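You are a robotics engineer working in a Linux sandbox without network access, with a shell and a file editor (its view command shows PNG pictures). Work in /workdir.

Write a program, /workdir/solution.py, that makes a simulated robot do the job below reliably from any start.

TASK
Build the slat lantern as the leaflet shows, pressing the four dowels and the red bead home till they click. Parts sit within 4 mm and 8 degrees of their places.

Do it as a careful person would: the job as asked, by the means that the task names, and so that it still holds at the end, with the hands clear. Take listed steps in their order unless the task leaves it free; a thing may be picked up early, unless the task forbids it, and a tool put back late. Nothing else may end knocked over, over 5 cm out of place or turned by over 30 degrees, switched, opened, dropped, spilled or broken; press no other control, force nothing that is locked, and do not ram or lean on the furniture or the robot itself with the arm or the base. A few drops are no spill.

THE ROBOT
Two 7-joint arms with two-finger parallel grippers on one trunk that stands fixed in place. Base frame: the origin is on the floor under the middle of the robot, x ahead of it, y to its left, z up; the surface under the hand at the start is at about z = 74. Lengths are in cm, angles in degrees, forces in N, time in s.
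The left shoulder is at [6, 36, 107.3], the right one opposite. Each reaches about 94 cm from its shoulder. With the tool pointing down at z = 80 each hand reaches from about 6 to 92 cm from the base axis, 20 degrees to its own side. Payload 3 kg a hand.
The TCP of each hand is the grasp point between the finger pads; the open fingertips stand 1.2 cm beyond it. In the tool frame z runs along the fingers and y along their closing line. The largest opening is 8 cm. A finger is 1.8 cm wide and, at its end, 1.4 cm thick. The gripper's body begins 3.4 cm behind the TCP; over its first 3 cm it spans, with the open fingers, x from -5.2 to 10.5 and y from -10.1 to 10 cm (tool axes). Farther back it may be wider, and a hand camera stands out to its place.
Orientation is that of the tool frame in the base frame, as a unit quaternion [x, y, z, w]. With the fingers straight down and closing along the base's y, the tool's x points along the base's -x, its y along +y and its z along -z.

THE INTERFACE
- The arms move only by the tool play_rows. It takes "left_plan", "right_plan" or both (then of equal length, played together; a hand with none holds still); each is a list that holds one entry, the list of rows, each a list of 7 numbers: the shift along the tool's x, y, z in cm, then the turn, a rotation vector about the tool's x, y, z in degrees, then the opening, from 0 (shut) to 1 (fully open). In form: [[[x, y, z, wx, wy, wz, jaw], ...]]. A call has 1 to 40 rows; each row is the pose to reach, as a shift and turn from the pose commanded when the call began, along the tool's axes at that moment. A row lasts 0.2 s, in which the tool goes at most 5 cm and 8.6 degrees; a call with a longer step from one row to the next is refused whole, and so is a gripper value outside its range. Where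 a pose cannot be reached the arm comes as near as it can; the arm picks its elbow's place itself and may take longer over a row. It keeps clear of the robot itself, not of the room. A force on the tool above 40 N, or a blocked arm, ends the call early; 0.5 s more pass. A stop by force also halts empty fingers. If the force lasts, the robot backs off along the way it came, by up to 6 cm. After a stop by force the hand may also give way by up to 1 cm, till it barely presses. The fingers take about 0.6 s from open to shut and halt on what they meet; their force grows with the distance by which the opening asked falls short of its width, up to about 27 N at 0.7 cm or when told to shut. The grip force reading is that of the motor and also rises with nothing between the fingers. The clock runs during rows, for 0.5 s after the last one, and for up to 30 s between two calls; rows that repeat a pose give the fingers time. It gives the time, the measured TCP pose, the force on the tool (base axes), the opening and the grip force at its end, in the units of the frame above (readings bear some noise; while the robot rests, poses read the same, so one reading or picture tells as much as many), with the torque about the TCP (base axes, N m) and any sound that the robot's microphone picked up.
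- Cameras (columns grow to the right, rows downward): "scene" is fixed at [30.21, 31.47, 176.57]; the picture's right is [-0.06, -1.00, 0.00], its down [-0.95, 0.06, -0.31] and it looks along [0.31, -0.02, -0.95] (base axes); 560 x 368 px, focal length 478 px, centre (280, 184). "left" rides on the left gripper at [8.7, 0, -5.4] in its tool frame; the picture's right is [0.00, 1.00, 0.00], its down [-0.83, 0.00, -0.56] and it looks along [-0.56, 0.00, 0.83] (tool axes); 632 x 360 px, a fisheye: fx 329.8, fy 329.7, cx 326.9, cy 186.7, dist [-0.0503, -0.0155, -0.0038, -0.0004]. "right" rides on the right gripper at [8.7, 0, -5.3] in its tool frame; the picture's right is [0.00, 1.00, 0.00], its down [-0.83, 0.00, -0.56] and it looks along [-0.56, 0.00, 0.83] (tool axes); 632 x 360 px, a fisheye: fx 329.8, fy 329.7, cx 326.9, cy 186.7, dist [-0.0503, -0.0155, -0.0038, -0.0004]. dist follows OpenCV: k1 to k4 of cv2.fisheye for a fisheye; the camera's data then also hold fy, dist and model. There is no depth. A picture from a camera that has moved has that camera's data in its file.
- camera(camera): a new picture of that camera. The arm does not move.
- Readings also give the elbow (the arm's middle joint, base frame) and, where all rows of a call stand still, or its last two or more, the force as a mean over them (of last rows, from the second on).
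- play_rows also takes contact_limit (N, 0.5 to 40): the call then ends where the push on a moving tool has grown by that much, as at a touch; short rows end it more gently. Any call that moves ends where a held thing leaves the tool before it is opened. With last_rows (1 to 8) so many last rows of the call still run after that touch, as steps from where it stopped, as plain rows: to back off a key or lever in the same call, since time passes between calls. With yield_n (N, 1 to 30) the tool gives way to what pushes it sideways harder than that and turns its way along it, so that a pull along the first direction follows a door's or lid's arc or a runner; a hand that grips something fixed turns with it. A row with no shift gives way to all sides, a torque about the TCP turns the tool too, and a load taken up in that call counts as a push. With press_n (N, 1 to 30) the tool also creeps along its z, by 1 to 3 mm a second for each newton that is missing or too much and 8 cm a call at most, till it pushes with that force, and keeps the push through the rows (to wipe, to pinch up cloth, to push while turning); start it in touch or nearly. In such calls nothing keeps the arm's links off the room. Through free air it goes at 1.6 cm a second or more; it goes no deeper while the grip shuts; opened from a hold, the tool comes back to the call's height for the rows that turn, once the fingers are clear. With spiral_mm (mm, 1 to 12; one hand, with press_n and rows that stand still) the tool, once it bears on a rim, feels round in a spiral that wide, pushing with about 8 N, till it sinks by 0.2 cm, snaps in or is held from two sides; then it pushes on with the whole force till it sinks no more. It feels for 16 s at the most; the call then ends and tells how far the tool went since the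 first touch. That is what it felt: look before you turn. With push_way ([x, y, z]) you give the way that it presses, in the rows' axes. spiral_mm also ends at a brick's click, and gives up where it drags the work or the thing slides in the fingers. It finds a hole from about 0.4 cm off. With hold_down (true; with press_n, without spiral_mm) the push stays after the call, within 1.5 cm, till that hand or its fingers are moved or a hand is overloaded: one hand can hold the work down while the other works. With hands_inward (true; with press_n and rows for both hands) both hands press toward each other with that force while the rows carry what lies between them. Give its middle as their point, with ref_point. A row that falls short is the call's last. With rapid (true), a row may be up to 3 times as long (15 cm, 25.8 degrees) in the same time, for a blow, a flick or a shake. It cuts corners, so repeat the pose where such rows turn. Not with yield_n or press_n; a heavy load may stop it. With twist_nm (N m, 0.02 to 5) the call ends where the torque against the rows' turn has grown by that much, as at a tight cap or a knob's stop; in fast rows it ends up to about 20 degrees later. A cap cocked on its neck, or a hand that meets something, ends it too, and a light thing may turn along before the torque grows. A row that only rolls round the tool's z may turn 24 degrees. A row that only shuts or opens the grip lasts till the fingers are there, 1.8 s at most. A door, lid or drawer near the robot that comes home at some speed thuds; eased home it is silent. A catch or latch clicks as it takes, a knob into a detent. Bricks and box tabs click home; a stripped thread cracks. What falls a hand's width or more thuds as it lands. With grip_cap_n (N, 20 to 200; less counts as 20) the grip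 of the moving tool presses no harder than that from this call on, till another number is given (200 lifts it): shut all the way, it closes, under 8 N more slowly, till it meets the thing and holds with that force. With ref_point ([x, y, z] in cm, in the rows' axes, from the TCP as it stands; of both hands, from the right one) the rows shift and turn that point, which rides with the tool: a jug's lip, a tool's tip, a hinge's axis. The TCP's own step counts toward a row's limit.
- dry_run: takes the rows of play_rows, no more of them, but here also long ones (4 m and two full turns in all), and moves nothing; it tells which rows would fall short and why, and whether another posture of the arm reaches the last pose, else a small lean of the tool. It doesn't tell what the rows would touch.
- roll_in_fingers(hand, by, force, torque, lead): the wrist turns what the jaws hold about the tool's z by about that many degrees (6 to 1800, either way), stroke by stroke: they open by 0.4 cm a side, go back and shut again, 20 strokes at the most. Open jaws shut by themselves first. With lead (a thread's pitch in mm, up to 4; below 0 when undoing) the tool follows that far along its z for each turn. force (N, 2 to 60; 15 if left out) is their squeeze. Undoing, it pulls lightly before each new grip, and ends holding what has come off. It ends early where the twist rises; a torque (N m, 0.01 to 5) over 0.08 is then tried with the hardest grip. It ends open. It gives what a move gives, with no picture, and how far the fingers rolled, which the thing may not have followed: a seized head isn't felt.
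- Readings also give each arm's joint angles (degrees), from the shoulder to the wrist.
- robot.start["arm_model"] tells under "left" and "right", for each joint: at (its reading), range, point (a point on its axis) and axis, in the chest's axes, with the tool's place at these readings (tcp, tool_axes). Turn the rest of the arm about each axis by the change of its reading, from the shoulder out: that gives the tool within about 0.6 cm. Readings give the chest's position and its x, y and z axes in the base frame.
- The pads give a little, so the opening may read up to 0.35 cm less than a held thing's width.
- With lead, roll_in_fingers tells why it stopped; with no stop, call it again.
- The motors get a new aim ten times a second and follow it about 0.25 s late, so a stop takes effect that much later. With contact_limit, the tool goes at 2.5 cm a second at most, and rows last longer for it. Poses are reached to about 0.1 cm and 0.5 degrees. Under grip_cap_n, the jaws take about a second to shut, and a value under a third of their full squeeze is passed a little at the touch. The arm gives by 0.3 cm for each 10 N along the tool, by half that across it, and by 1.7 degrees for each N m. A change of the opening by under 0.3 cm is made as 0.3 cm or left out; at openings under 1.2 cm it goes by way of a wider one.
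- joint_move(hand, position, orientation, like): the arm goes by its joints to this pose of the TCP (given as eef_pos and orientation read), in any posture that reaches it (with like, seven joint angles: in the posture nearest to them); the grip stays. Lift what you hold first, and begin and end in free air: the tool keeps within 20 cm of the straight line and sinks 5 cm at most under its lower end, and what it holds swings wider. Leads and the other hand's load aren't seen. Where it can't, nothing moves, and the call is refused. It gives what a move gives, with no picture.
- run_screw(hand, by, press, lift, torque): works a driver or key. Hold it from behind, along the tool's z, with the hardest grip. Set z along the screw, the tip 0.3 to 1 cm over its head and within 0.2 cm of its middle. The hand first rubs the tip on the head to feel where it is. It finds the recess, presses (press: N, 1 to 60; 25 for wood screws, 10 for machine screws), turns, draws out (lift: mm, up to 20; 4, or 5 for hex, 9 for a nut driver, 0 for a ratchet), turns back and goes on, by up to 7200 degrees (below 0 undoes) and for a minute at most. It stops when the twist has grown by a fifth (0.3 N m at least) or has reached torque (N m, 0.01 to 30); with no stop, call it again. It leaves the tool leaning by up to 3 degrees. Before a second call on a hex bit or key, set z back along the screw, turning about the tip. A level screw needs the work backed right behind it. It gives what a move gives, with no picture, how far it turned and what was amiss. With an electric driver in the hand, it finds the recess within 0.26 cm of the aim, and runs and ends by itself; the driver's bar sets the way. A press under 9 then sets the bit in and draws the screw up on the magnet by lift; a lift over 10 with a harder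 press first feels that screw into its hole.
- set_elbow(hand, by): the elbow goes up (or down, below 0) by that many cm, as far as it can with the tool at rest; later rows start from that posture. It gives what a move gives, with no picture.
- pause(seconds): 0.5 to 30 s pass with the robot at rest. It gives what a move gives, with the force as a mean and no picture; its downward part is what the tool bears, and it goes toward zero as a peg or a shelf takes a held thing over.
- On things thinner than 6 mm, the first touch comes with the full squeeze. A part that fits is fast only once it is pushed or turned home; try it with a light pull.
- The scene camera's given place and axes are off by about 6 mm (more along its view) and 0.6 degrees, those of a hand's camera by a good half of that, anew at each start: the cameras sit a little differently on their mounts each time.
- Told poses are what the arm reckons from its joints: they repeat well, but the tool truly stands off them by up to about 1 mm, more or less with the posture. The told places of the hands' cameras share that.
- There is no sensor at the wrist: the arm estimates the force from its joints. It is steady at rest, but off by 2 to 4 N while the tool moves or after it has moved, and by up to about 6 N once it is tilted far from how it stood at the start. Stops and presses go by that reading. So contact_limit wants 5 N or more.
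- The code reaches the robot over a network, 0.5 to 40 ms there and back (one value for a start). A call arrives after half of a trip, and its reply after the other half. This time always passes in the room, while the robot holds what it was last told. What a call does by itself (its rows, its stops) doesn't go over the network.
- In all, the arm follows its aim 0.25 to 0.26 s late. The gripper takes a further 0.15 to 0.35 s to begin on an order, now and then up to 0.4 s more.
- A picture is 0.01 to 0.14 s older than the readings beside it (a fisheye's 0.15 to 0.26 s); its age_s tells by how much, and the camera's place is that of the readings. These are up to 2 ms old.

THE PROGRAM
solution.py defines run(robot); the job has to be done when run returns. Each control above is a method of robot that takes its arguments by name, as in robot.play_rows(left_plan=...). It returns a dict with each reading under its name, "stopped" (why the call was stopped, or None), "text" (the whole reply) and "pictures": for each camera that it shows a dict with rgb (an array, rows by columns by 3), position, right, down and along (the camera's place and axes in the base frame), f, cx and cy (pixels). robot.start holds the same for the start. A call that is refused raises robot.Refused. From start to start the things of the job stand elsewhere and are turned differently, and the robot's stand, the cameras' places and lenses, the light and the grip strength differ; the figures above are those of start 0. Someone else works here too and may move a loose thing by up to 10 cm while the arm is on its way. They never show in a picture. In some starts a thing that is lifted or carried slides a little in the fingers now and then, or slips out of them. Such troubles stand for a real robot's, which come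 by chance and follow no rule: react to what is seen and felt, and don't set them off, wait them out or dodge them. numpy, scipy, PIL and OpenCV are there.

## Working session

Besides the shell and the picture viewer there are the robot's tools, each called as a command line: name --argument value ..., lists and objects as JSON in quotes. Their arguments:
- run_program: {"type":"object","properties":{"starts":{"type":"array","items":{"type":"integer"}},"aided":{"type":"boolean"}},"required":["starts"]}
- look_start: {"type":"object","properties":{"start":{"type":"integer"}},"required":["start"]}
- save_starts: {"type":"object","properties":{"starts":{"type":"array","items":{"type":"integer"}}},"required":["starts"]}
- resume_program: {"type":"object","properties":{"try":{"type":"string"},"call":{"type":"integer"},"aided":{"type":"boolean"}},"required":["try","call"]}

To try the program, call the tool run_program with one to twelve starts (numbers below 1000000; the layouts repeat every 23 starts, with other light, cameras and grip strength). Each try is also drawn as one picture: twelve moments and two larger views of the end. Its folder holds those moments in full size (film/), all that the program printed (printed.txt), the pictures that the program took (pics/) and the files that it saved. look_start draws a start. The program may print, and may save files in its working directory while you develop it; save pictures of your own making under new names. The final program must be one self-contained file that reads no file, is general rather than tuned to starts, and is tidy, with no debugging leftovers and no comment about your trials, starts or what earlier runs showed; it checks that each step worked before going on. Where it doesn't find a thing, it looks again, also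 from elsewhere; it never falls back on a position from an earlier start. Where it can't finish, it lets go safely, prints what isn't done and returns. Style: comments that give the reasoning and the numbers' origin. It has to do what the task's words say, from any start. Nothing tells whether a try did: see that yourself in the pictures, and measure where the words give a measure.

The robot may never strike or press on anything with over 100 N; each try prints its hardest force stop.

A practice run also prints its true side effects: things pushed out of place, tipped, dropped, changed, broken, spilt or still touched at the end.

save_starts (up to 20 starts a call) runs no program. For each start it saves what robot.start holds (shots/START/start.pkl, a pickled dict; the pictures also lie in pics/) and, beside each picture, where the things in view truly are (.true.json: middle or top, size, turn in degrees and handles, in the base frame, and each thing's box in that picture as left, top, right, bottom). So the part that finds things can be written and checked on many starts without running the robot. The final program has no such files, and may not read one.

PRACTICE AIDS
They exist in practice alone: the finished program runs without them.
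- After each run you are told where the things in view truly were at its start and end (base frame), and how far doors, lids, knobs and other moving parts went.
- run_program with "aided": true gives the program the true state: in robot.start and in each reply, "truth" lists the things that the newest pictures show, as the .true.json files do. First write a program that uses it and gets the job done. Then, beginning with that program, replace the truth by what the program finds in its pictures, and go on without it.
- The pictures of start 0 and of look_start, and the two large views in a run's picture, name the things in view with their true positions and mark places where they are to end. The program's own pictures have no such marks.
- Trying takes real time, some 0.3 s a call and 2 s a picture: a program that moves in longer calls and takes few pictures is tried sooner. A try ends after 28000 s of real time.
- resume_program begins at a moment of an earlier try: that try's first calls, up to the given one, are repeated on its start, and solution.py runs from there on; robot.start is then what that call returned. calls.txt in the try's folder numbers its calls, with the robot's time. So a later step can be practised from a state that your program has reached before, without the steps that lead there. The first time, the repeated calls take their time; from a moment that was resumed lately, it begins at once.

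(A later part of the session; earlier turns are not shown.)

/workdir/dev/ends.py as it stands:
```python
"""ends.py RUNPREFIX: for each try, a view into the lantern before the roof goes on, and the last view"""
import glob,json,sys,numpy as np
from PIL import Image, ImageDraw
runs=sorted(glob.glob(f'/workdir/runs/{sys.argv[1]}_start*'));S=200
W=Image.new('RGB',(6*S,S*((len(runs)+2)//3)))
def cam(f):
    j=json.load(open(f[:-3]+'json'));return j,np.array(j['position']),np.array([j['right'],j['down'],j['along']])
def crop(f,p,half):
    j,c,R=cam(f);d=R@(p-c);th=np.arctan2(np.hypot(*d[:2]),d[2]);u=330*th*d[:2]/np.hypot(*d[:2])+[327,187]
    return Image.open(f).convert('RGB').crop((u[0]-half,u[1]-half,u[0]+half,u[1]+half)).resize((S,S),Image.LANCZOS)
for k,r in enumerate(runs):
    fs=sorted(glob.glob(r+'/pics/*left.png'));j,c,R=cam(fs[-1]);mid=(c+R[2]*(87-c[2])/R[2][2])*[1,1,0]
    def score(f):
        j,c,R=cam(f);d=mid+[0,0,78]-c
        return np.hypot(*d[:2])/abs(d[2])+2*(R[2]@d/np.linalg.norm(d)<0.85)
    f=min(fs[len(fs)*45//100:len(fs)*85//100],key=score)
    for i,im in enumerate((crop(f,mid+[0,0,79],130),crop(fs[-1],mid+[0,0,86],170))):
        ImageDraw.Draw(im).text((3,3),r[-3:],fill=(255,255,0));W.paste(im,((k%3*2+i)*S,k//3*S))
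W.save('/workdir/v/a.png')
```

run_program --starts '[175,176,177,178,179,180,181,182,183,184,185,186]'

```text
start 175: the program ran to its end; ended at 559 s after 246 calls; force stops 0; side effects: none; picture: runs/041_start175/film.png
truly, at the start (base frame, cm): lantern base middle [73.1, 14.3, 75.5], turned -89.0 degrees; battery tea light middle [60.8, 18.0, 75.7], turned -23.0 degrees; cut bottle shade middle [72.6, 1.1, 77.3], turned -127.0 degrees; red slat middle [60.5, 43.0, 74.7], turned 3.0 degrees; red slat middle [73.9, 44.8, 74.7], turned -130.0 degrees; orange slat middle [59.6, 28.5, 74.7], turned 4.0 degrees; orange slat middle [75.1, 32.6, 74.7], turned 12.0 degrees; yellow slat middle [62.5, 47.7, 74.7], turned -10.0 degrees; yellow slat middle [76.0, 37.5, 74.7], turned 0.0 degrees; green slat middle [59.9, 36.4, 74.7], turned 4.0 degrees; green slat middle [83.6, 45.7, 74.7], turned -78.0 degrees; blue slat middle [61.5, 32.5, 74.7], turned 0.0 degrees; blue slat middle [75.7, 25.2, 74.7], turned -3.0 degrees; lantern roof middle [63.7, -13.5, 75.8], turned 89.0 degrees; dowel middle [79.5, -0.5, 79.5], turned -180.0 degrees; dowel middle [79.5, -4.5, 79.5], turned -180.0 degrees
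truly, at the end (base frame, cm): lantern base middle [73.1, 14.3, 75.5], turned -89.0 degrees; battery tea light middle [73.2, 14.3, 78.1], turned -3.0 degrees; cut bottle shade middle [73.3, 3.8, 77.0], turned 74.0 degrees; red slat middle [60.5, 43.0, 74.7], turned 3.0 degrees; red slat middle [73.9, 44.8, 74.7], turned -130.0 degrees; orange slat middle [59.6, 28.5, 74.7], turned 4.0 degrees; orange slat middle [75.1, 32.6, 74.7], turned 12.0 degrees; yellow slat middle [62.5, 47.7, 74.7], turned -10.0 degrees; yellow slat middle [76.0, 37.5, 74.7], turned 0.0 degrees; green slat middle [59.9, 36.4, 74.7], turned 4.0 degrees; green slat middle [83.6, 45.7, 74.7], turned -78.0 degrees; blue slat middle [61.5, 32.5, 74.7], turned 0.0 degrees; blue slat middle [61.0, -0.8, 74.7], turned 0.0 degrees; lantern roof middle [63.7, -13.5, 75.8], turned 89.0 degrees; dowel middle [79.5, -0.5, 79.5], turned -180.0 degrees; dowel middle [79.5, -4.5, 79.5], turned -180.0 degrees
the left hand was stopped on its way (stopped in row 19 (left hand): the held thing left the tool; the commanded pose is now the measured one)
the shade has slipped out of the fingers
there is no way to get at the shade
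there is no way to get at the shade
there is no way to get at the shade
there is no way to get at the shade
there is no way to get at the shade
there is no way to get at the shade
there is no way to get at the shade
there is no way to get at the shade
Not done: shade, dowel, red slat, orange slat, yellow slat, green slat, blue slat, roof, bead

start 176: the program ran to its end; ended at 902 s after 431 calls; force stops 0; side effects: none; picture: runs/041_start176/film.png
truly, at the start (base frame, cm): lantern base middle [74.9, 13.7, 75.5], turned -88.0 degrees; battery tea light middle [79.3, 25.7, 75.7], turned -95.0 degrees; cut bottle shade middle [62.3, 6.2, 77.3], turned 63.0 degrees; red slat middle [64.4, 43.5, 74.7], turned 6.0 degrees; red slat middle [77.4, 48.0, 74.7], turned 5.0 degrees; orange slat middle [64.0, 27.0, 74.7], turned 4.0 degrees; orange slat middle [76.0, 32.5, 74.7], turned 0.0 degrees; yellow slat middle [63.4, 48.0, 74.7], turned 4.0 degrees; yellow slat middle [75.6, 38.5, 74.7], turned -10.0 degrees; green slat middle [59.0, 37.0, 74.7], turned 0.0 degrees; green slat middle [80.8, 42.9, 74.7], turned -180.0 degrees; blue slat middle [60.6, 32.6, 74.7], turned -9.0 degrees; blue slat middle [60.9, 20.6, 74.7], turned 11.0 degrees; lantern roof middle [67.3, -8.7, 75.8], turned -16.0 degrees; dowel middle [79.5, -0.5, 79.5], turned 180.0 degrees; dowel middle [79.5, -4.5, 79.5], turned 180.0 degrees
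truly, at the end (base frame, cm): lantern base middle [74.9, 13.7, 75.5], turned -88.0 degrees; cut bottle shade middle [75.0, 13.7, 79.7], turned 77.0 degrees; red slat middle [79.2, 13.8, 77.1], turned -88.0 degrees; red slat middle [70.6, 13.6, 77.1], turned -88.0 degrees; orange slat middle [74.7, 18.0, 78.6], turned 2.0 degrees; orange slat middle [75.0, 9.4, 78.6], turned 2.0 degrees; yellow slat middle [70.6, 13.7, 80.1], turned -89.0 degrees; yellow slat middle [79.2, 13.8, 80.1], turned -89.0 degrees; green slat middle [74.9, 9.4, 81.6], turned 1.0 degrees; green slat middle [74.7, 18.0, 81.6], turned -179.0 degrees; blue slat middle [79.1, 13.8, 83.1], turned -88.0 degrees; blue slat middle [70.7, 13.6, 83.1], turned -88.0 degrees; lantern roof middle [75.0, 13.6, 85.7], turned 2.0 degrees; dowel middle [70.5, 17.9, 80.1], turned -168.0 degrees; dowel middle [70.7, 9.3, 80.1], turned -164.0 degrees; dowel middle [79.1, 18.1, 80.1], turned -148.0 degrees
the left hand was stopped on its way (stopped in row 12 (left hand): the held thing left the tool; the commanded pose is now the measured one)
The lantern is built.

start 177: the program ran to its end; ended at 894 s after 444 calls; force stops 0; side effects: none; picture: runs/041_start177/film.png
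truly, at the start (base frame, cm): lantern base middle [73.8, 16.8, 75.5], turned -80.0 degrees; battery tea light middle [62.4, 3.0, 75.7], turned 158.0 degrees; cut bottle shade middle [71.5, 3.5, 77.3], turned 146.0 degrees; red slat middle [62.0, 42.5, 74.7], turned -4.0 degrees; red slat middle [74.5, 47.1, 74.7], turned -2.0 degrees; orange slat middle [60.4, 21.6, 74.7], turned 79.0 degrees; orange slat middle [75.8, 32.7, 74.7], turned 3.0 degrees; yellow slat middle [60.4, 47.3, 74.7], turned -11.0 degrees; yellow slat middle [75.0, 37.9, 74.7], turned 3.0 degrees; green slat middle [59.7, 37.0, 74.7], turned -9.0 degrees; green slat middle [86.5, 42.1, 74.7], turned 178.0 degrees; blue slat middle [62.6, 31.5, 74.7], turned -2.0 degrees; blue slat middle [75.6, 28.2, 74.7], turned -2.0 degrees; lantern roof middle [63.5, -8.3, 75.8], turned 174.0 degrees; dowel middle [79.5, -0.5, 79.5], turned -180.0 degrees; dowel middle [79.5, -4.5, 79.5], turned -180.0 degrees
truly, at the end (base frame, cm): lantern base middle [73.7, 16.9, 75.5], turned -80.0 degrees; cut bottle shade middle [73.6, 16.9, 79.7], turned 154.0 degrees; red slat middle [78.0, 17.6, 77.1], turned -80.0 degrees; red slat middle [69.5, 16.1, 77.1], turned -80.0 degrees; orange slat middle [74.6, 12.6, 78.6], turned -170.0 degrees; orange slat middle [72.9, 21.1, 78.6], turned 11.0 degrees; yellow slat middle [69.5, 16.2, 80.1], turned -80.0 degrees; yellow slat middle [78.1, 17.7, 80.1], turned -80.0 degrees; green slat middle [74.5, 12.7, 81.6], turned 10.0 degrees; green slat middle [73.0, 21.2, 81.6], turned -170.0 degrees; blue slat middle [78.1, 17.7, 83.1], turned -80.0 degrees; blue slat middle [69.6, 16.2, 83.1], turned -80.0 degrees; lantern roof middle [73.8, 16.8, 85.7], turned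 -170.0 degrees; dowel middle [68.8, 20.3, 80.1], turned -175.0 degrees; dowel middle [70.3, 11.9, 80.1], turned -155.0 degrees; dowel middle [77.2, 21.9, 80.2], turned -139.0 degrees
The lantern is built.

start 178: the program ran to its end; ended at 819 s after 397 calls; force stops 0; side effects: none; picture: runs/041_start178/film.png
truly, at the start (base frame, cm): lantern base middle [74.2, 15.5, 75.5], turned -86.0 degrees; battery tea light middle [73.7, -0.1, 75.7], turned 68.0 degrees; cut bottle shade middle [59.3, 2.2, 77.3], turned -153.0 degrees; red slat middle [60.3, 41.9, 74.7], turned -169.0 degrees; red slat middle [75.1, 47.7, 74.7], turned 164.0 degrees; orange slat middle [64.1, 28.7, 74.7], turned -4.0 degrees; orange slat middle [60.4, 17.8, 74.7], turned -138.0 degrees; yellow slat middle [61.9, 47.8, 74.7], turned -8.0 degrees; yellow slat middle [74.4, 37.2, 74.7], turned 0.0 degrees; green slat middle [60.3, 37.3, 74.7], turned 2.0 degrees; green slat middle [73.9, 41.8, 74.7], turned 4.0 degrees; blue slat middle [61.9, 32.8, 74.7], turned 4.0 degrees; blue slat middle [76.7, 28.6, 74.7], turned 136.0 degrees; lantern roof middle [68.3, -11.4, 75.8], turned -93.0 degrees; dowel middle [79.5, -0.5, 79.5], turned -180.0 degrees; dowel middle [79.5, -4.5, 79.5], turned -180.0 degrees
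truly, at the end (base frame, cm): lantern base middle [74.1, 15.5, 75.5], turned -86.0 degrees; cut bottle shade middle [74.2, 15.4, 79.7], turned -131.0 degrees; red slat middle [78.4, 15.7, 77.1], turned 93.0 degrees; red slat middle [69.9, 15.2, 77.1], turned 94.0 degrees; orange slat middle [74.3, 11.1, 78.6], turned 4.0 degrees; orange slat middle [73.8, 19.7, 78.6], turned -176.0 degrees; yellow slat middle [69.8, 15.1, 80.1], turned -85.0 degrees; yellow slat middle [78.4, 15.7, 80.1], turned -86.0 degrees; green slat middle [74.4, 11.1, 81.6], turned 4.0 degrees; green slat middle [73.7, 19.7, 81.6], turned 4.0 degrees; blue slat middle [78.4, 15.7, 83.1], turned -85.0 degrees; blue slat middle [69.8, 15.1, 83.1], turned 94.0 degrees; lantern roof middle [74.2, 15.4, 85.7], turned -86.0 degrees; dowel middle [69.5, 19.4, 80.1], turned -167.0 degrees; dowel middle [70.1, 10.8, 80.2], turned -161.0 degrees; dowel middle [78.1, 20.0, 80.1], turned -146.0 degrees
The lantern is built.

start 179: the program ran to its end; ended at 920 s after 441 calls; force stops 0; side effects: none; picture: runs/041_start179/film.png
truly, at the start (base frame, cm): lantern base middle [74.5, 15.5, 75.5], turned -90.0 degrees; battery tea light middle [67.5, 3.9, 75.7], turned -137.0 degrees; cut bottle shade middle [60.6, 14.4, 77.3], turned -12.0 degrees; red slat middle [61.6, 43.4, 74.7], turned -2.0 degrees; red slat middle [80.0, 50.1, 74.7], turned 1.0 degrees; orange slat middle [61.5, 27.5, 74.7], turned 0.0 degrees; orange slat middle [76.0, 32.5, 74.7], turned 0.0 degrees; yellow slat middle [62.7, 48.6, 74.7], turned 2.0 degrees; yellow slat middle [76.0, 37.5, 74.7], turned 0.0 degrees; green slat middle [61.0, 37.8, 74.7], turned 170.0 degrees; green slat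 middle [76.2, 43.6, 74.7], turned 30.0 degrees; blue slat middle [60.7, 20.8, 74.7], turned 180.0 degrees; blue slat middle [75.3, 26.8, 74.7], turned 6.0 degrees; lantern roof middle [64.3, -12.4, 75.8], turned -23.0 degrees; dowel middle [79.5, -0.5, 79.5], turned 180.0 degrees; dowel middle [79.5, -4.5, 79.5], turned 180.0 degrees
truly, at the end (base frame, cm): lantern base middle [74.4, 15.5, 75.5], turned -90.0 degrees; cut bottle shade middle [74.5, 15.5, 79.7], turned -6.0 degrees; red slat middle [78.7, 15.4, 77.1], turned -89.0 degrees; red slat middle [70.2, 15.5, 77.1], turned -90.0 degrees; orange slat middle [74.5, 11.2, 78.6], turned -1.0 degrees; orange slat middle [74.4, 19.8, 78.6], turned 0.0 degrees; yellow slat middle [70.1, 15.5, 80.1], turned -89.0 degrees; yellow slat middle [78.8, 15.5, 80.1], turned -90.0 degrees; green slat middle [74.5, 11.2, 81.6], turned -180.0 degrees; green slat middle [74.5, 19.8, 81.6], turned 0.0 degrees; blue slat middle [78.7, 15.4, 83.1], turned 90.0 degrees; blue slat middle [70.1, 15.4, 83.1], turned -90.0 degrees; lantern roof middle [74.5, 15.4, 85.7], turned 0.0 degrees; dowel middle [70.1, 19.8, 80.1], turned -169.0 degrees; dowel middle [70.1, 11.2, 80.2], turned -150.0 degrees; dowel middle [78.7, 19.8, 80.1], turned -150.0 degrees
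The lantern is built.

start 180: the program ran to its end; ended at 1177 s after 523 calls; force stops 0; side effects: none; picture: runs/041_start180/film.png
truly, at the start (base frame, cm): lantern base middle [74.3, 17.5, 75.5], turned 98.0 degrees; battery tea light middle [83.9, -19.4, 75.7], turned -113.0 degrees; cut bottle shade middle [57.1, 4.7, 77.3], turned -90.0 degrees; red slat middle [64.4, 27.3, 74.7], turned 92.0 degrees; red slat middle [74.3, 46.5, 74.7], turned -172.0 degrees; orange slat middle [57.1, 19.4, 74.7], turned -112.0 degrees; orange slat middle [73.7, 32.3, 74.7], turned 1.0 degrees; yellow slat middle [60.5, 48.0, 74.7], turned -9.0 degrees; yellow slat middle [75.7, 37.2, 74.7], turned 4.0 degrees; green slat middle [62.3, 38.1, 74.7], turned -15.0 degrees; green slat middle [77.2, 42.1, 74.7], turned -4.0 degrees; blue slat middle [64.1, 5.8, 74.7], turned 90.0 degrees; blue slat middle [74.1, 28.0, 74.7], turned 7.0 degrees; lantern roof middle [65.2, -12.6, 75.8], turned 82.0 degrees; dowel middle [79.5, -0.5, 79.5], turned 180.0 degrees; dowel middle [79.5, -4.5, 79.5], turned 180.0 degrees
truly, at the end (base frame, cm): lantern base middle [74.2, 17.5, 75.5], turned 98.0 degrees; cut bottle shade middle [74.3, 17.4, 79.7], turned -81.0 degrees; red slat middle [78.4, 18.1, 77.1], turned 98.0 degrees; red slat middle [69.9, 16.9, 77.1], turned 98.0 degrees; orange slat middle [73.6, 21.8, 78.6], turned -172.0 degrees; orange slat middle [74.8, 13.2, 78.6], turned 8.0 degrees; yellow slat middle [70.0, 17.0, 80.1], turned -82.0 degrees; yellow slat middle [78.5, 18.2, 80.1], turned -82.0 degrees; green slat middle [73.6, 21.8, 81.6], turned 8.0 degrees; green slat middle [74.7, 13.3, 81.6], turned 8.0 degrees; blue slat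 middle [78.5, 18.2, 83.1], turned 99.0 degrees; blue slat middle [69.9, 17.0, 83.1], turned -82.0 degrees; lantern roof middle [74.3, 17.5, 85.7], turned 98.0 degrees; dowel middle [69.4, 21.2, 80.2], turned -162.0 degrees; dowel middle [70.6, 12.7, 80.1], turned -157.0 degrees; dowel middle [77.9, 22.4, 80.1], turned -141.0 degrees
the fingers met something on their way to the blue slat
the left hand was stopped on its way (stopped in row 34 (left hand): the held thing left the tool; the commanded pose is now the measured one)
The lantern is built.

start 181: the program ran to its end; ended at 1019 s after 482 calls; force stops 0; side effects: none; picture: runs/041_start181/film.png
truly, at the start (base frame, cm): lantern base middle [74.1, 21.1, 75.5], turned -86.0 degrees; battery tea light middle [57.6, 15.9, 75.7], turned 157.0 degrees; cut bottle shade middle [60.7, 6.2, 77.3], turned 124.0 degrees; red slat middle [59.5, 47.1, 74.7], turned 8.0 degrees; red slat middle [74.6, 51.7, 74.7], turned 5.0 degrees; orange slat middle [61.3, 33.5, 74.7], turned -7.0 degrees; orange slat middle [73.8, 9.8, 74.7], turned 177.0 degrees; yellow slat middle [61.0, 53.1, 74.7], turned -9.0 degrees; yellow slat middle [60.3, 24.7, 74.7], turned -142.0 degrees; green slat middle [67.6, 41.5, 74.7], turned -5.0 degrees; green slat middle [73.9, 45.9, 74.7], turned 5.0 degrees; blue slat middle [61.5, 37.5, 74.7], turned 0.0 degrees; blue slat middle [74.4, 33.1, 74.7], turned -2.0 degrees; lantern roof middle [61.3, -7.7, 75.8], turned 36.0 degrees; dowel middle [79.5, 4.5, 79.5], turned -180.0 degrees; dowel middle [79.5, 0.5, 79.5], turned -180.0 degrees
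truly, at the end (base frame, cm): lantern base middle [73.9, 21.0, 75.5], turned -86.0 degrees; cut bottle shade middle [73.9, 21.0, 79.7], turned 142.0 degrees; red slat middle [78.1, 21.3, 77.1], turned -86.0 degrees; red slat middle [69.6, 20.8, 77.1], turned -86.0 degrees; orange slat middle [73.6, 25.3, 78.6], turned 4.0 degrees; orange slat middle [74.3, 16.7, 78.6], turned -176.0 degrees; yellow slat middle [69.6, 20.7, 80.1], turned -86.0 degrees; yellow slat middle [78.2, 21.3, 80.1], turned 95.0 degrees; green slat middle [73.7, 25.3, 81.6], turned 4.0 degrees; green slat middle [74.1, 16.7, 81.6], turned 5.0 degrees; blue slat middle [78.2, 21.3, 83.1], turned -86.0 degrees; blue slat middle [69.6, 20.7, 83.1], turned -87.0 degrees; lantern roof middle [74.0, 21.2, 85.7], turned 94.0 degrees; dowel middle [69.3, 25.0, 80.1], turned -170.0 degrees; dowel middle [77.9, 25.6, 80.1], turned -174.0 degrees; dowel middle [78.5, 17.1, 80.2], turned -146.0 degrees
the tea light isn't where it was
the left hand was stopped on its way (stopped in row 8 (left hand): the held thing left the tool; the commanded pose is now the measured one)
The lantern is built.

start 182: the program ran to its end; ended at 1097 s after 507 calls; force stops 0; side effects: none; picture: runs/041_start182/film.png
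truly, at the start (base frame, cm): lantern base middle [73.0, 15.8, 75.5], turned -86.0 degrees; battery tea light middle [61.4, 15.1, 75.7], turned -69.0 degrees; cut bottle shade middle [65.4, -0.7, 77.3], turned -14.0 degrees; red slat middle [60.2, 42.3, 74.7], turned 1.0 degrees; red slat middle [83.7, 48.4, 74.7], turned -8.0 degrees; orange slat middle [58.0, 23.3, 74.7], turned 21.0 degrees; orange slat middle [75.9, 32.4, 74.7], turned 3.0 degrees; yellow slat middle [67.3, 47.7, 74.7], turned -9.0 degrees; yellow slat middle [74.9, 36.9, 74.7], turned -4.0 degrees; green slat middle [62.0, 38.0, 74.7], turned -2.0 degrees; green slat middle [87.8, 42.9, 74.7], turned -5.0 degrees; blue slat middle [60.7, 32.4, 74.7], turned -3.0 degrees; blue slat middle [76.2, 27.0, 74.7], turned -6.0 degrees; lantern roof middle [88.8, -13.6, 75.8], turned 94.0 degrees; dowel middle [79.5, -0.5, 79.5], turned 180.0 degrees; dowel middle [79.5, -4.5, 79.5], turned 180.0 degrees
truly, at the end (base frame, cm): lantern base middle [72.9, 15.8, 75.5], turned -87.0 degrees; cut bottle shade middle [73.0, 15.9, 79.7], turned 6.0 degrees; red slat middle [77.2, 16.1, 77.1], turned -87.0 degrees; red slat middle [68.6, 15.6, 77.1], turned -87.0 degrees; orange slat middle [72.7, 20.1, 78.6], turned 3.0 degrees; orange slat middle [73.2, 11.6, 78.6], turned 3.0 degrees; yellow slat middle [68.6, 15.6, 80.1], turned -87.0 degrees; yellow slat middle [77.2, 16.1, 80.1], turned -87.0 degrees; green slat middle [73.2, 11.6, 81.6], turned 3.0 degrees; green slat middle [72.7, 20.1, 81.6], turned 3.0 degrees; blue slat middle [77.4, 16.0, 83.1], turned -87.0 degrees; blue slat middle [68.6, 15.6, 83.1], turned -87.0 degrees; lantern roof middle [73.0, 15.8, 85.7], turned 93.0 degrees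; dowel middle [68.4, 19.9, 80.1], turned -167.0 degrees; dowel middle [68.9, 11.3, 80.1], turned -161.0 degrees; dowel middle [77.0, 20.4, 80.2], turned -145.0 degrees
the left hand was stopped on its way (stopped in row 21 (left hand): the held thing left the tool; the commanded pose is now the measured one)
the base isn't where it was
The lantern is built.

start 183: the program ran to its end; ended at 1130 s after 548 calls; force stops 0; side effects: none; picture: runs/041_start183/film.png
truly, at the start (base frame, cm): lantern base middle [74.1, 22.0, 75.5], turned -89.0 degrees; battery tea light middle [73.6, -7.6, 75.7], turned 110.0 degrees; cut bottle shade middle [73.7, 8.7, 77.3], turned 90.0 degrees; red slat middle [61.5, 52.3, 74.7], turned 177.0 degrees; red slat middle [62.6, 47.0, 74.7], turned 8.0 degrees; orange slat middle [62.8, 34.3, 74.7], turned 12.0 degrees; orange slat middle [90.4, 54.1, 74.7], turned -158.0 degrees; yellow slat middle [70.0, 58.8, 74.7], turned 159.0 degrees; yellow slat middle [75.4, 46.3, 74.7], turned -16.0 degrees; green slat middle [58.9, 17.1, 74.7], turned 18.0 degrees; green slat middle [76.3, 53.1, 74.7], turned 1.0 degrees; blue slat middle [62.6, 41.2, 74.7], turned 3.0 degrees; blue slat middle [76.0, 37.7, 74.7], turned -1.0 degrees; lantern roof middle [60.7, 4.1, 75.8], turned -64.0 degrees; dowel middle [79.5, 9.5, 79.5], turned 180.0 degrees; dowel middle [79.5, 5.5, 79.5], turned 180.0 degrees
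truly, at the end (base frame, cm): lantern base middle [74.1, 22.0, 75.5], turned -89.0 degrees; cut bottle shade middle [74.1, 22.1, 79.7], turned 96.0 degrees; red slat middle [69.8, 22.0, 77.1], turned 91.0 degrees; red slat middle [78.4, 22.1, 77.1], turned -89.0 degrees; orange slat middle [74.1, 17.7, 78.6], turned 1.0 degrees; orange slat middle [74.0, 26.3, 78.6], turned -179.0 degrees; yellow slat middle [69.8, 22.0, 80.1], turned 91.0 degrees; yellow slat middle [78.4, 22.1, 80.1], turned -89.0 degrees; green slat middle [74.0, 26.3, 81.6], turned 1.0 degrees; green slat middle [74.1, 17.7, 81.6], turned 1.0 degrees; blue slat middle [78.5, 22.2, 83.1], turned -89.0 degrees; blue slat middle [69.8, 22.1, 83.1], turned -89.0 degrees; lantern roof middle [74.1, 22.2, 85.7], turned -89.0 degrees; dowel middle [69.8, 26.3, 80.1], turned -178.0 degrees; dowel middle [69.9, 17.7, 80.1], turned -174.0 degrees; dowel middle [78.4, 26.4, 80.2], turned -178.0 degrees
the orange slat hasn't gone where it was pushed
the yellow slat isn't where it was
the base isn't where it was
The lantern is built.

start 184: the program ran to its end; ended at 1058 s after 503 calls; force stops 0; side effects: none; picture: runs/041_start184/film.png
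truly, at the start (base frame, cm): lantern base middle [73.5, 26.0, 75.5], turned -90.0 degrees; battery tea light middle [88.0, -1.6, 75.7], turned -119.0 degrees; cut bottle shade middle [63.9, 11.6, 77.3], turned -73.0 degrees; red slat middle [60.8, 49.5, 74.7], turned 13.0 degrees; red slat middle [76.1, 58.6, 74.7], turned 0.0 degrees; orange slat middle [74.1, 37.6, 74.7], turned -176.0 degrees; orange slat middle [74.2, 42.0, 74.7], turned 4.0 degrees; yellow slat middle [62.1, 58.1, 74.7], turned 9.0 degrees; yellow slat middle [73.7, 47.7, 74.7], turned 0.0 degrees; green slat middle [55.4, 30.2, 74.7], turned -97.0 degrees; green slat middle [85.3, 51.8, 74.7], turned -8.0 degrees; blue slat middle [61.8, 39.6, 74.7], turned 79.0 degrees; blue slat middle [55.1, 13.7, 74.7], turned 97.0 degrees; lantern roof middle [66.9, -2.6, 75.8], turned -39.0 degrees; dowel middle [79.5, 9.5, 79.5], turned -180.0 degrees; dowel middle [79.5, 5.5, 79.5], turned -180.0 degrees
truly, at the end (base frame, cm): lantern base middle [73.5, 26.0, 75.5], turned -91.0 degrees; cut bottle shade middle [73.6, 26.0, 79.7], turned -66.0 degrees; red slat middle [77.8, 25.9, 77.1], turned -91.0 degrees; red slat middle [69.2, 26.1, 77.1], turned -90.0 degrees; orange slat middle [73.5, 21.8, 78.6], turned 180.0 degrees; orange slat middle [73.5, 30.3, 78.6], turned -1.0 degrees; yellow slat middle [69.2, 26.0, 80.1], turned -90.0 degrees; yellow slat middle [77.9, 25.9, 80.1], turned -90.0 degrees; green slat middle [73.5, 30.2, 81.6], turned 179.0 degrees; green slat middle [73.5, 21.7, 81.6], turned 0.0 degrees; blue slat middle [69.3, 26.0, 83.1], turned -90.0 degrees; blue slat middle [77.8, 25.9, 83.1], turned 89.0 degrees; lantern roof middle [73.6, 25.9, 85.7], turned -1.0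 degrees; dowel middle [77.8, 21.7, 80.1], turned 180.0 degrees; dowel middle [77.9, 30.2, 80.1], turned -172.0 degrees; dowel middle [69.2, 21.8, 80.1], turned -151.0 degrees
The lantern is built.

start 185: the program ran to its end; ended at 1006 s after 480 calls; force stops 0; side effects: none; picture: runs/041_start185/film.png
truly, at the start (base frame, cm): lantern base middle [74.5, 15.6, 75.5], turned -86.0 degrees; battery tea light middle [60.1, 4.6, 75.7], turned 14.0 degrees; cut bottle shade middle [68.5, 2.6, 77.3], turned -168.0 degrees; red slat middle [59.2, 12.4, 74.7], turned 7.0 degrees; red slat middle [79.1, 49.0, 74.7], turned 0.0 degrees; orange slat middle [61.5, 28.1, 74.7], turned 1.0 degrees; orange slat middle [74.5, 31.3, 74.7], turned 2.0 degrees; yellow slat middle [64.4, 47.0, 74.7], turned 8.0 degrees; yellow slat middle [74.8, 38.9, 74.7], turned 0.0 degrees; green slat middle [61.8, 37.5, 74.7], turned 5.0 degrees; green slat middle [78.7, 44.9, 74.7], turned -2.0 degrees; blue slat middle [61.1, 33.0, 74.7], turned 2.0 degrees; blue slat middle [75.1, 26.3, 74.7], turned -4.0 degrees; lantern roof middle [62.5, -12.8, 75.8], turned -60.0 degrees; dowel middle [79.5, -0.5, 79.5], turned -180.0 degrees; dowel middle [79.5, -4.5, 79.5], turned -180.0 degrees
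truly, at the end (base frame, cm): lantern base middle [74.4, 15.6, 75.5], turned -86.0 degrees; cut bottle shade middle [74.5, 15.7, 79.7], turned -151.0 degrees; red slat middle [78.7, 15.8, 77.1], turned -86.0 degrees; red slat middle [70.2, 15.3, 77.1], turned -86.0 degrees; orange slat middle [74.8, 11.4, 78.6], turned 4.0 degrees; orange slat middle [74.2, 19.9, 78.6], turned 3.0 degrees; yellow slat middle [70.1, 15.4, 80.1], turned -86.0 degrees; yellow slat middle [78.7, 15.9, 80.1], turned -87.0 degrees; green slat middle [74.7, 11.3, 81.6], turned 4.0 degrees; green slat middle [74.2, 20.0, 81.6], turned 4.0 degrees; blue slat middle [70.2, 15.4, 83.1], turned -86.0 degrees; blue slat middle [78.8, 15.9, 83.1], turned -87.0 degrees; lantern roof middle [74.6, 15.6, 85.7], turned 4.0 degrees; dowel middle [69.9, 19.7, 80.1], turned -167.0 degrees; dowel middle [70.4, 11.1, 80.1], turned -161.0 degrees; dowel middle [78.5, 20.2, 80.1], turned -147.0 degrees
the fingers met something on their way to the green slat
The lantern is built.

start 186: the program ran to its end; ended at 819 s after 394 calls; force stops 0; side effects: none; picture: runs/041_start186/film.png
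truly, at the start (base frame, cm): lantern base middle [74.4, 18.0, 75.5], turned -87.0 degrees; battery tea light middle [78.3, 6.6, 75.7], turned 106.0 degrees; cut bottle shade middle [65.7, 2.0, 77.3], turned -141.0 degrees; red slat middle [53.6, 44.1, 74.7], turned -88.0 degrees; red slat middle [69.6, 43.1, 74.7], turned -9.0 degrees; orange slat middle [62.1, 28.9, 74.7], turned 3.0 degrees; orange slat middle [76.0, 32.5, 74.7], turned 0.0 degrees; yellow slat middle [63.8, 48.1, 74.7], turned -5.0 degrees; yellow slat middle [71.7, 36.8, 74.7], turned 9.0 degrees; green slat middle [60.7, 13.9, 74.7], turned 77.0 degrees; green slat middle [83.9, 42.7, 74.7], turned 173.0 degrees; blue slat middle [61.5, 32.5, 74.7], turned 0.0 degrees; blue slat middle [75.9, 28.9, 74.7], turned -3.0 degrees; lantern roof middle [63.6, -12.9, 75.8], turned 4.0 degrees; dowel middle [79.5, -0.5, 79.5], turned -180.0 degrees; dowel middle [79.5, -4.5, 79.5], turned -180.0 degrees
truly, at the end (base frame, cm): lantern base middle [74.4, 18.0, 75.5], turned -87.0 degrees; cut bottle shade middle [74.6, 17.9, 79.7], turned -124.0 degrees; red slat middle [70.1, 17.8, 77.1], turned 93.0 degrees; red slat middle [78.6, 18.1, 77.1], turned -87.0 degrees; orange slat middle [74.2, 22.2, 78.6], turned 2.0 degrees; orange slat middle [74.6, 13.7, 78.6], turned 2.0 degrees; yellow slat middle [70.2, 17.8, 80.1], turned -88.0 degrees; yellow slat middle [78.8, 18.2, 80.1], turned -88.0 degrees; green slat middle [74.2, 22.3, 81.6], turned -178.0 degrees; green slat middle [74.6, 13.7, 81.6], turned -178.0 degrees; blue slat middle [78.7, 18.1, 83.1], turned -87.0 degrees; blue slat middle [70.2, 17.8, 83.1], turned -88.0 degrees; lantern roof middle [74.5, 17.8, 85.7], turned 2.0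 degrees; dowel middle [70.0, 22.1, 80.1], turned -168.0 degrees; dowel middle [70.3, 13.5, 80.1], turned -147.0 degrees; dowel middle [78.5, 22.4, 80.1], turned -147.0 degrees
The lantern is built.
```

```bash
cd /workdir; cp solution.py dev/solution_041.py; cp -r dev/parts dev/parts_v12; python3 dev/ends.py 041; grep -l "no click" runs/041_*/printed.txt; ls runs/041_start175/pics | grep png | sed -n '14,40p' | tr '\n' ' '
```

```text
030_right.png 038_left.png 045_left.png 051_left.png 056_left.png 061_left.png 064_left.png 069_left.png 073_left.png 081_left.png 085_left.png 088_left.png 090_left.png 092_left.png 095_left.png 097_left.png 101_right.png 103_right.png 105_right.png 108_right.png 112_left.png 114_left.png 116_left.png 118_left.png 121_left.png 123_left.png 126_right.png 
```

View /workdir/v/a.png

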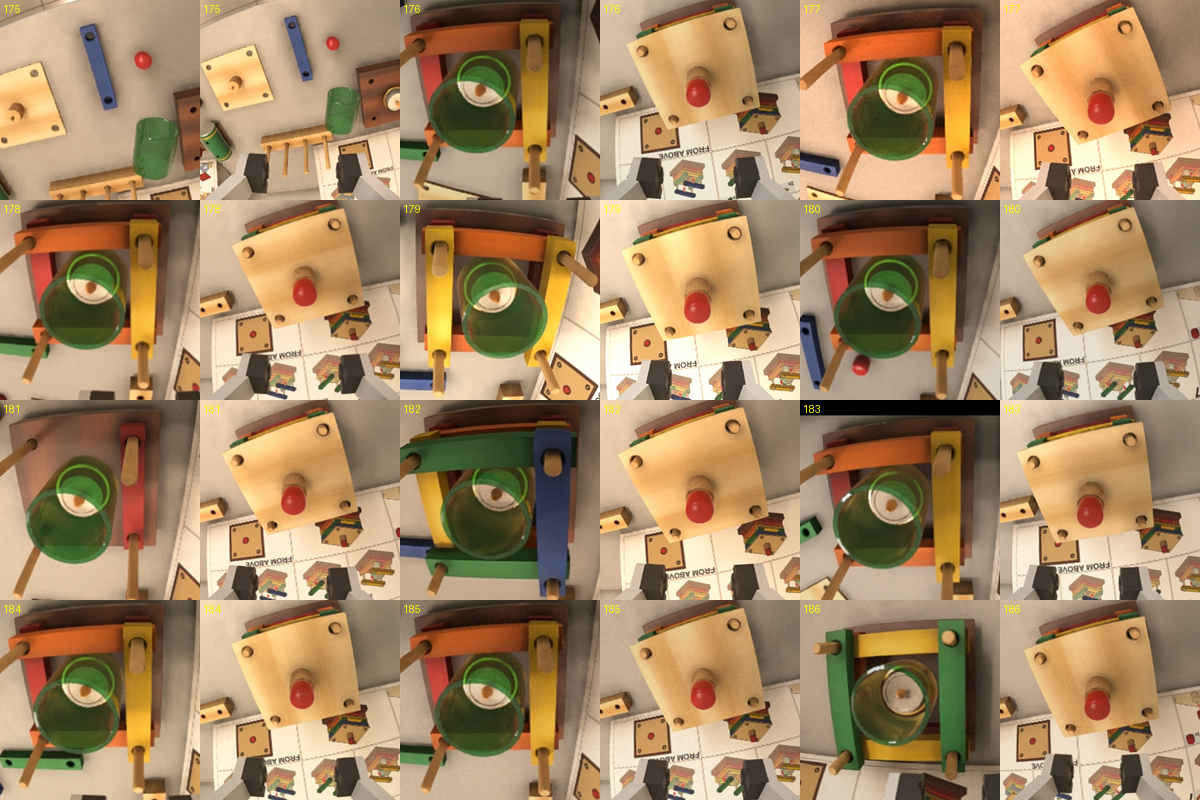

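View /workdir/runs/041_start175/film.png

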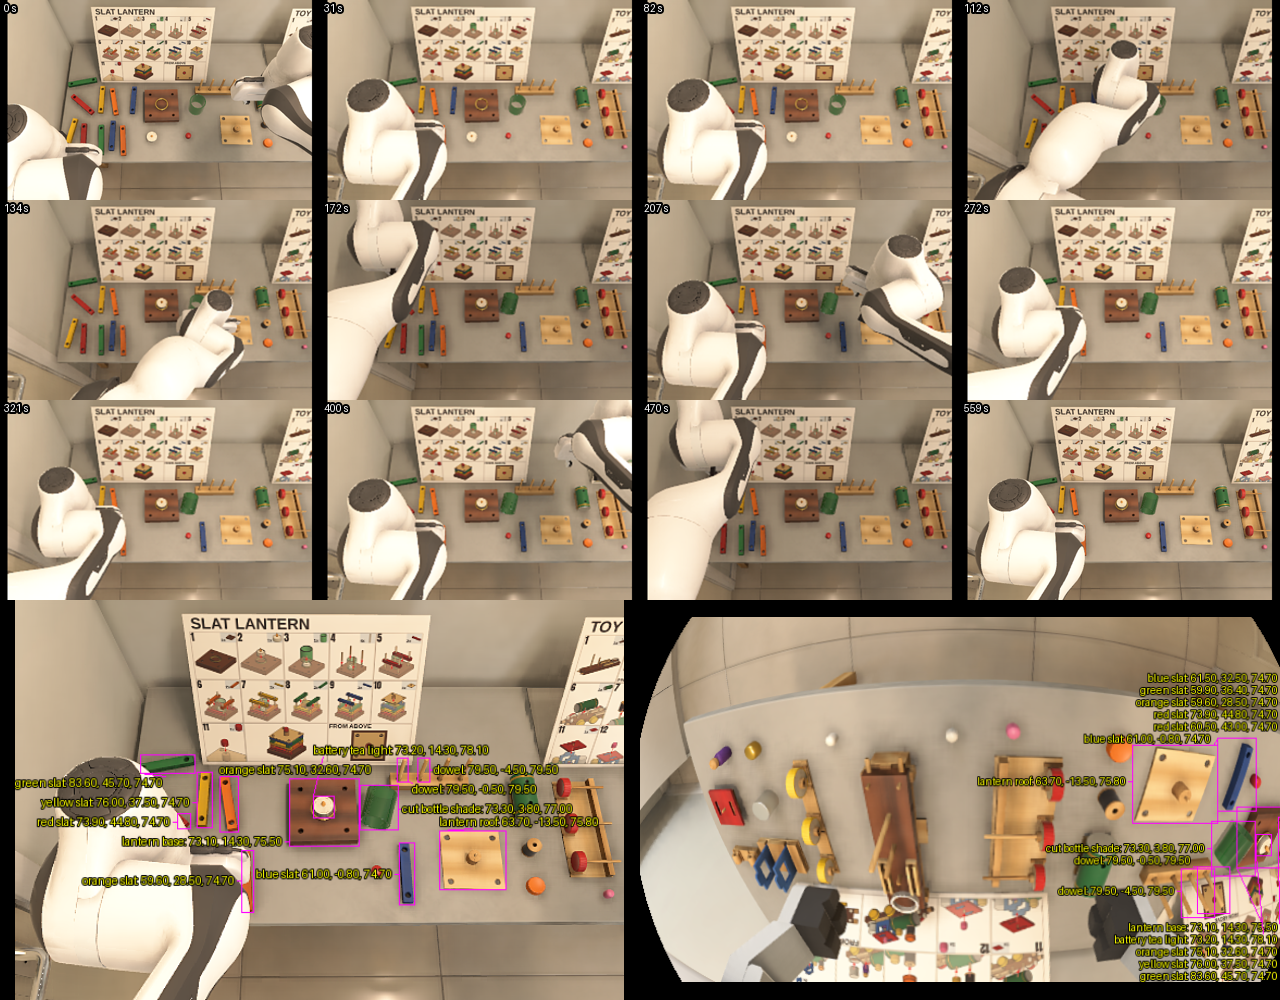

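```bash
cd /workdir && cmp solution.py dev/solution_041.py && echo same && wc -l solution.py dev/parts/* && cat dev/build.sh && ls dev dev/exp | head -120
```

```text
same
  2723 solution.py
   147 dev/parts/10_head.py
   285 dev/parts/20_shapes.py
   260 dev/parts/30_vision.py
   239 dev/parts/40_arms.py
   330 dev/parts/50_finding.py
   396 dev/parts/60_bench.py
   237 dev/parts/70_grips.py
   300 dev/parts/75_plan.py
   161 dev/parts/80_hands.py
   239 dev/parts/85_seating.py
   146 dev/parts/90_job.py
  5463 total
#!/bin/bash
# build.sh [extra files]   dev build;   build.sh final   strips the DEV lines
cd /workdir; : > solution.py
first=1; extra="$@"; [ "$1" = final ] && extra=""
for f in dev/parts/*.py $extra; do [ $first = 1 ] || printf '\n\n' >> solution.py; first=0; cat $f >> solution.py; done
if [ "$1" = final ]; then sed -i '/# DEV$/d' solution.py; else printf '\n\n' >> solution.py; cat dev/trace.py >> solution.py; fi
python3 -m py_compile solution.py && wc -l solution.py
dev:
base.py
build.sh
cal
cam.py
data.py
dowmc.py
ends.py
exp
fallen.py
gripstat.py
lib.py
mont.py
moved.py
mvload.py
mvrun.py
mvwhy.py
parts
parts_v1
parts_v10
parts_v11
parts_v12
parts_v2
parts_v3
parts_v4
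parts_v5
parts_v6
parts_v7
parts_v8
parts_v9
plan_all.sh
plan_test.py
rep.py
resume.sh
solution_040.py
solution_041.py
stuck.py
sub.py
survey_test.py
t_cham.py
t_cham2.py
t_dw.py
t_roof.py
t_roof2.py
t_side.py
t_side2.py
t_sp.py
t_st.py
t_zoom.py
top.py
tr.sh
trace.py
why.py
x_drop.py

dev/exp:
e1.py
e2.py
e3.py
e4.py
e5.py
mv_11_0_8.pkl
mv_11_1_4.pkl
mv_11_1_5.pkl
mv_11_1_7.pkl
mv_1_3_1.pkl
mv_1_4_1.pkl
mv_1_5_6.pkl
mv_1_6_14.pkl
mv_1_6_16.pkl
mv_1_7_1.pkl
mv_1_7_7.pkl
mv_2_16_18.pkl
mv_2_19_0.pkl
mv_2_21_22.pkl
mv_9_18_0.pkl
mv_9_18_1.pkl
mv_9_18_2.pkl
mv_9_18_210.pkl
mv_9_18_224.pkl
mv_9_21_0.pkl
r.py
sides.py
stop_dowel.py
survey0.py
truth.py
x_ask.py
x_pull.py
```

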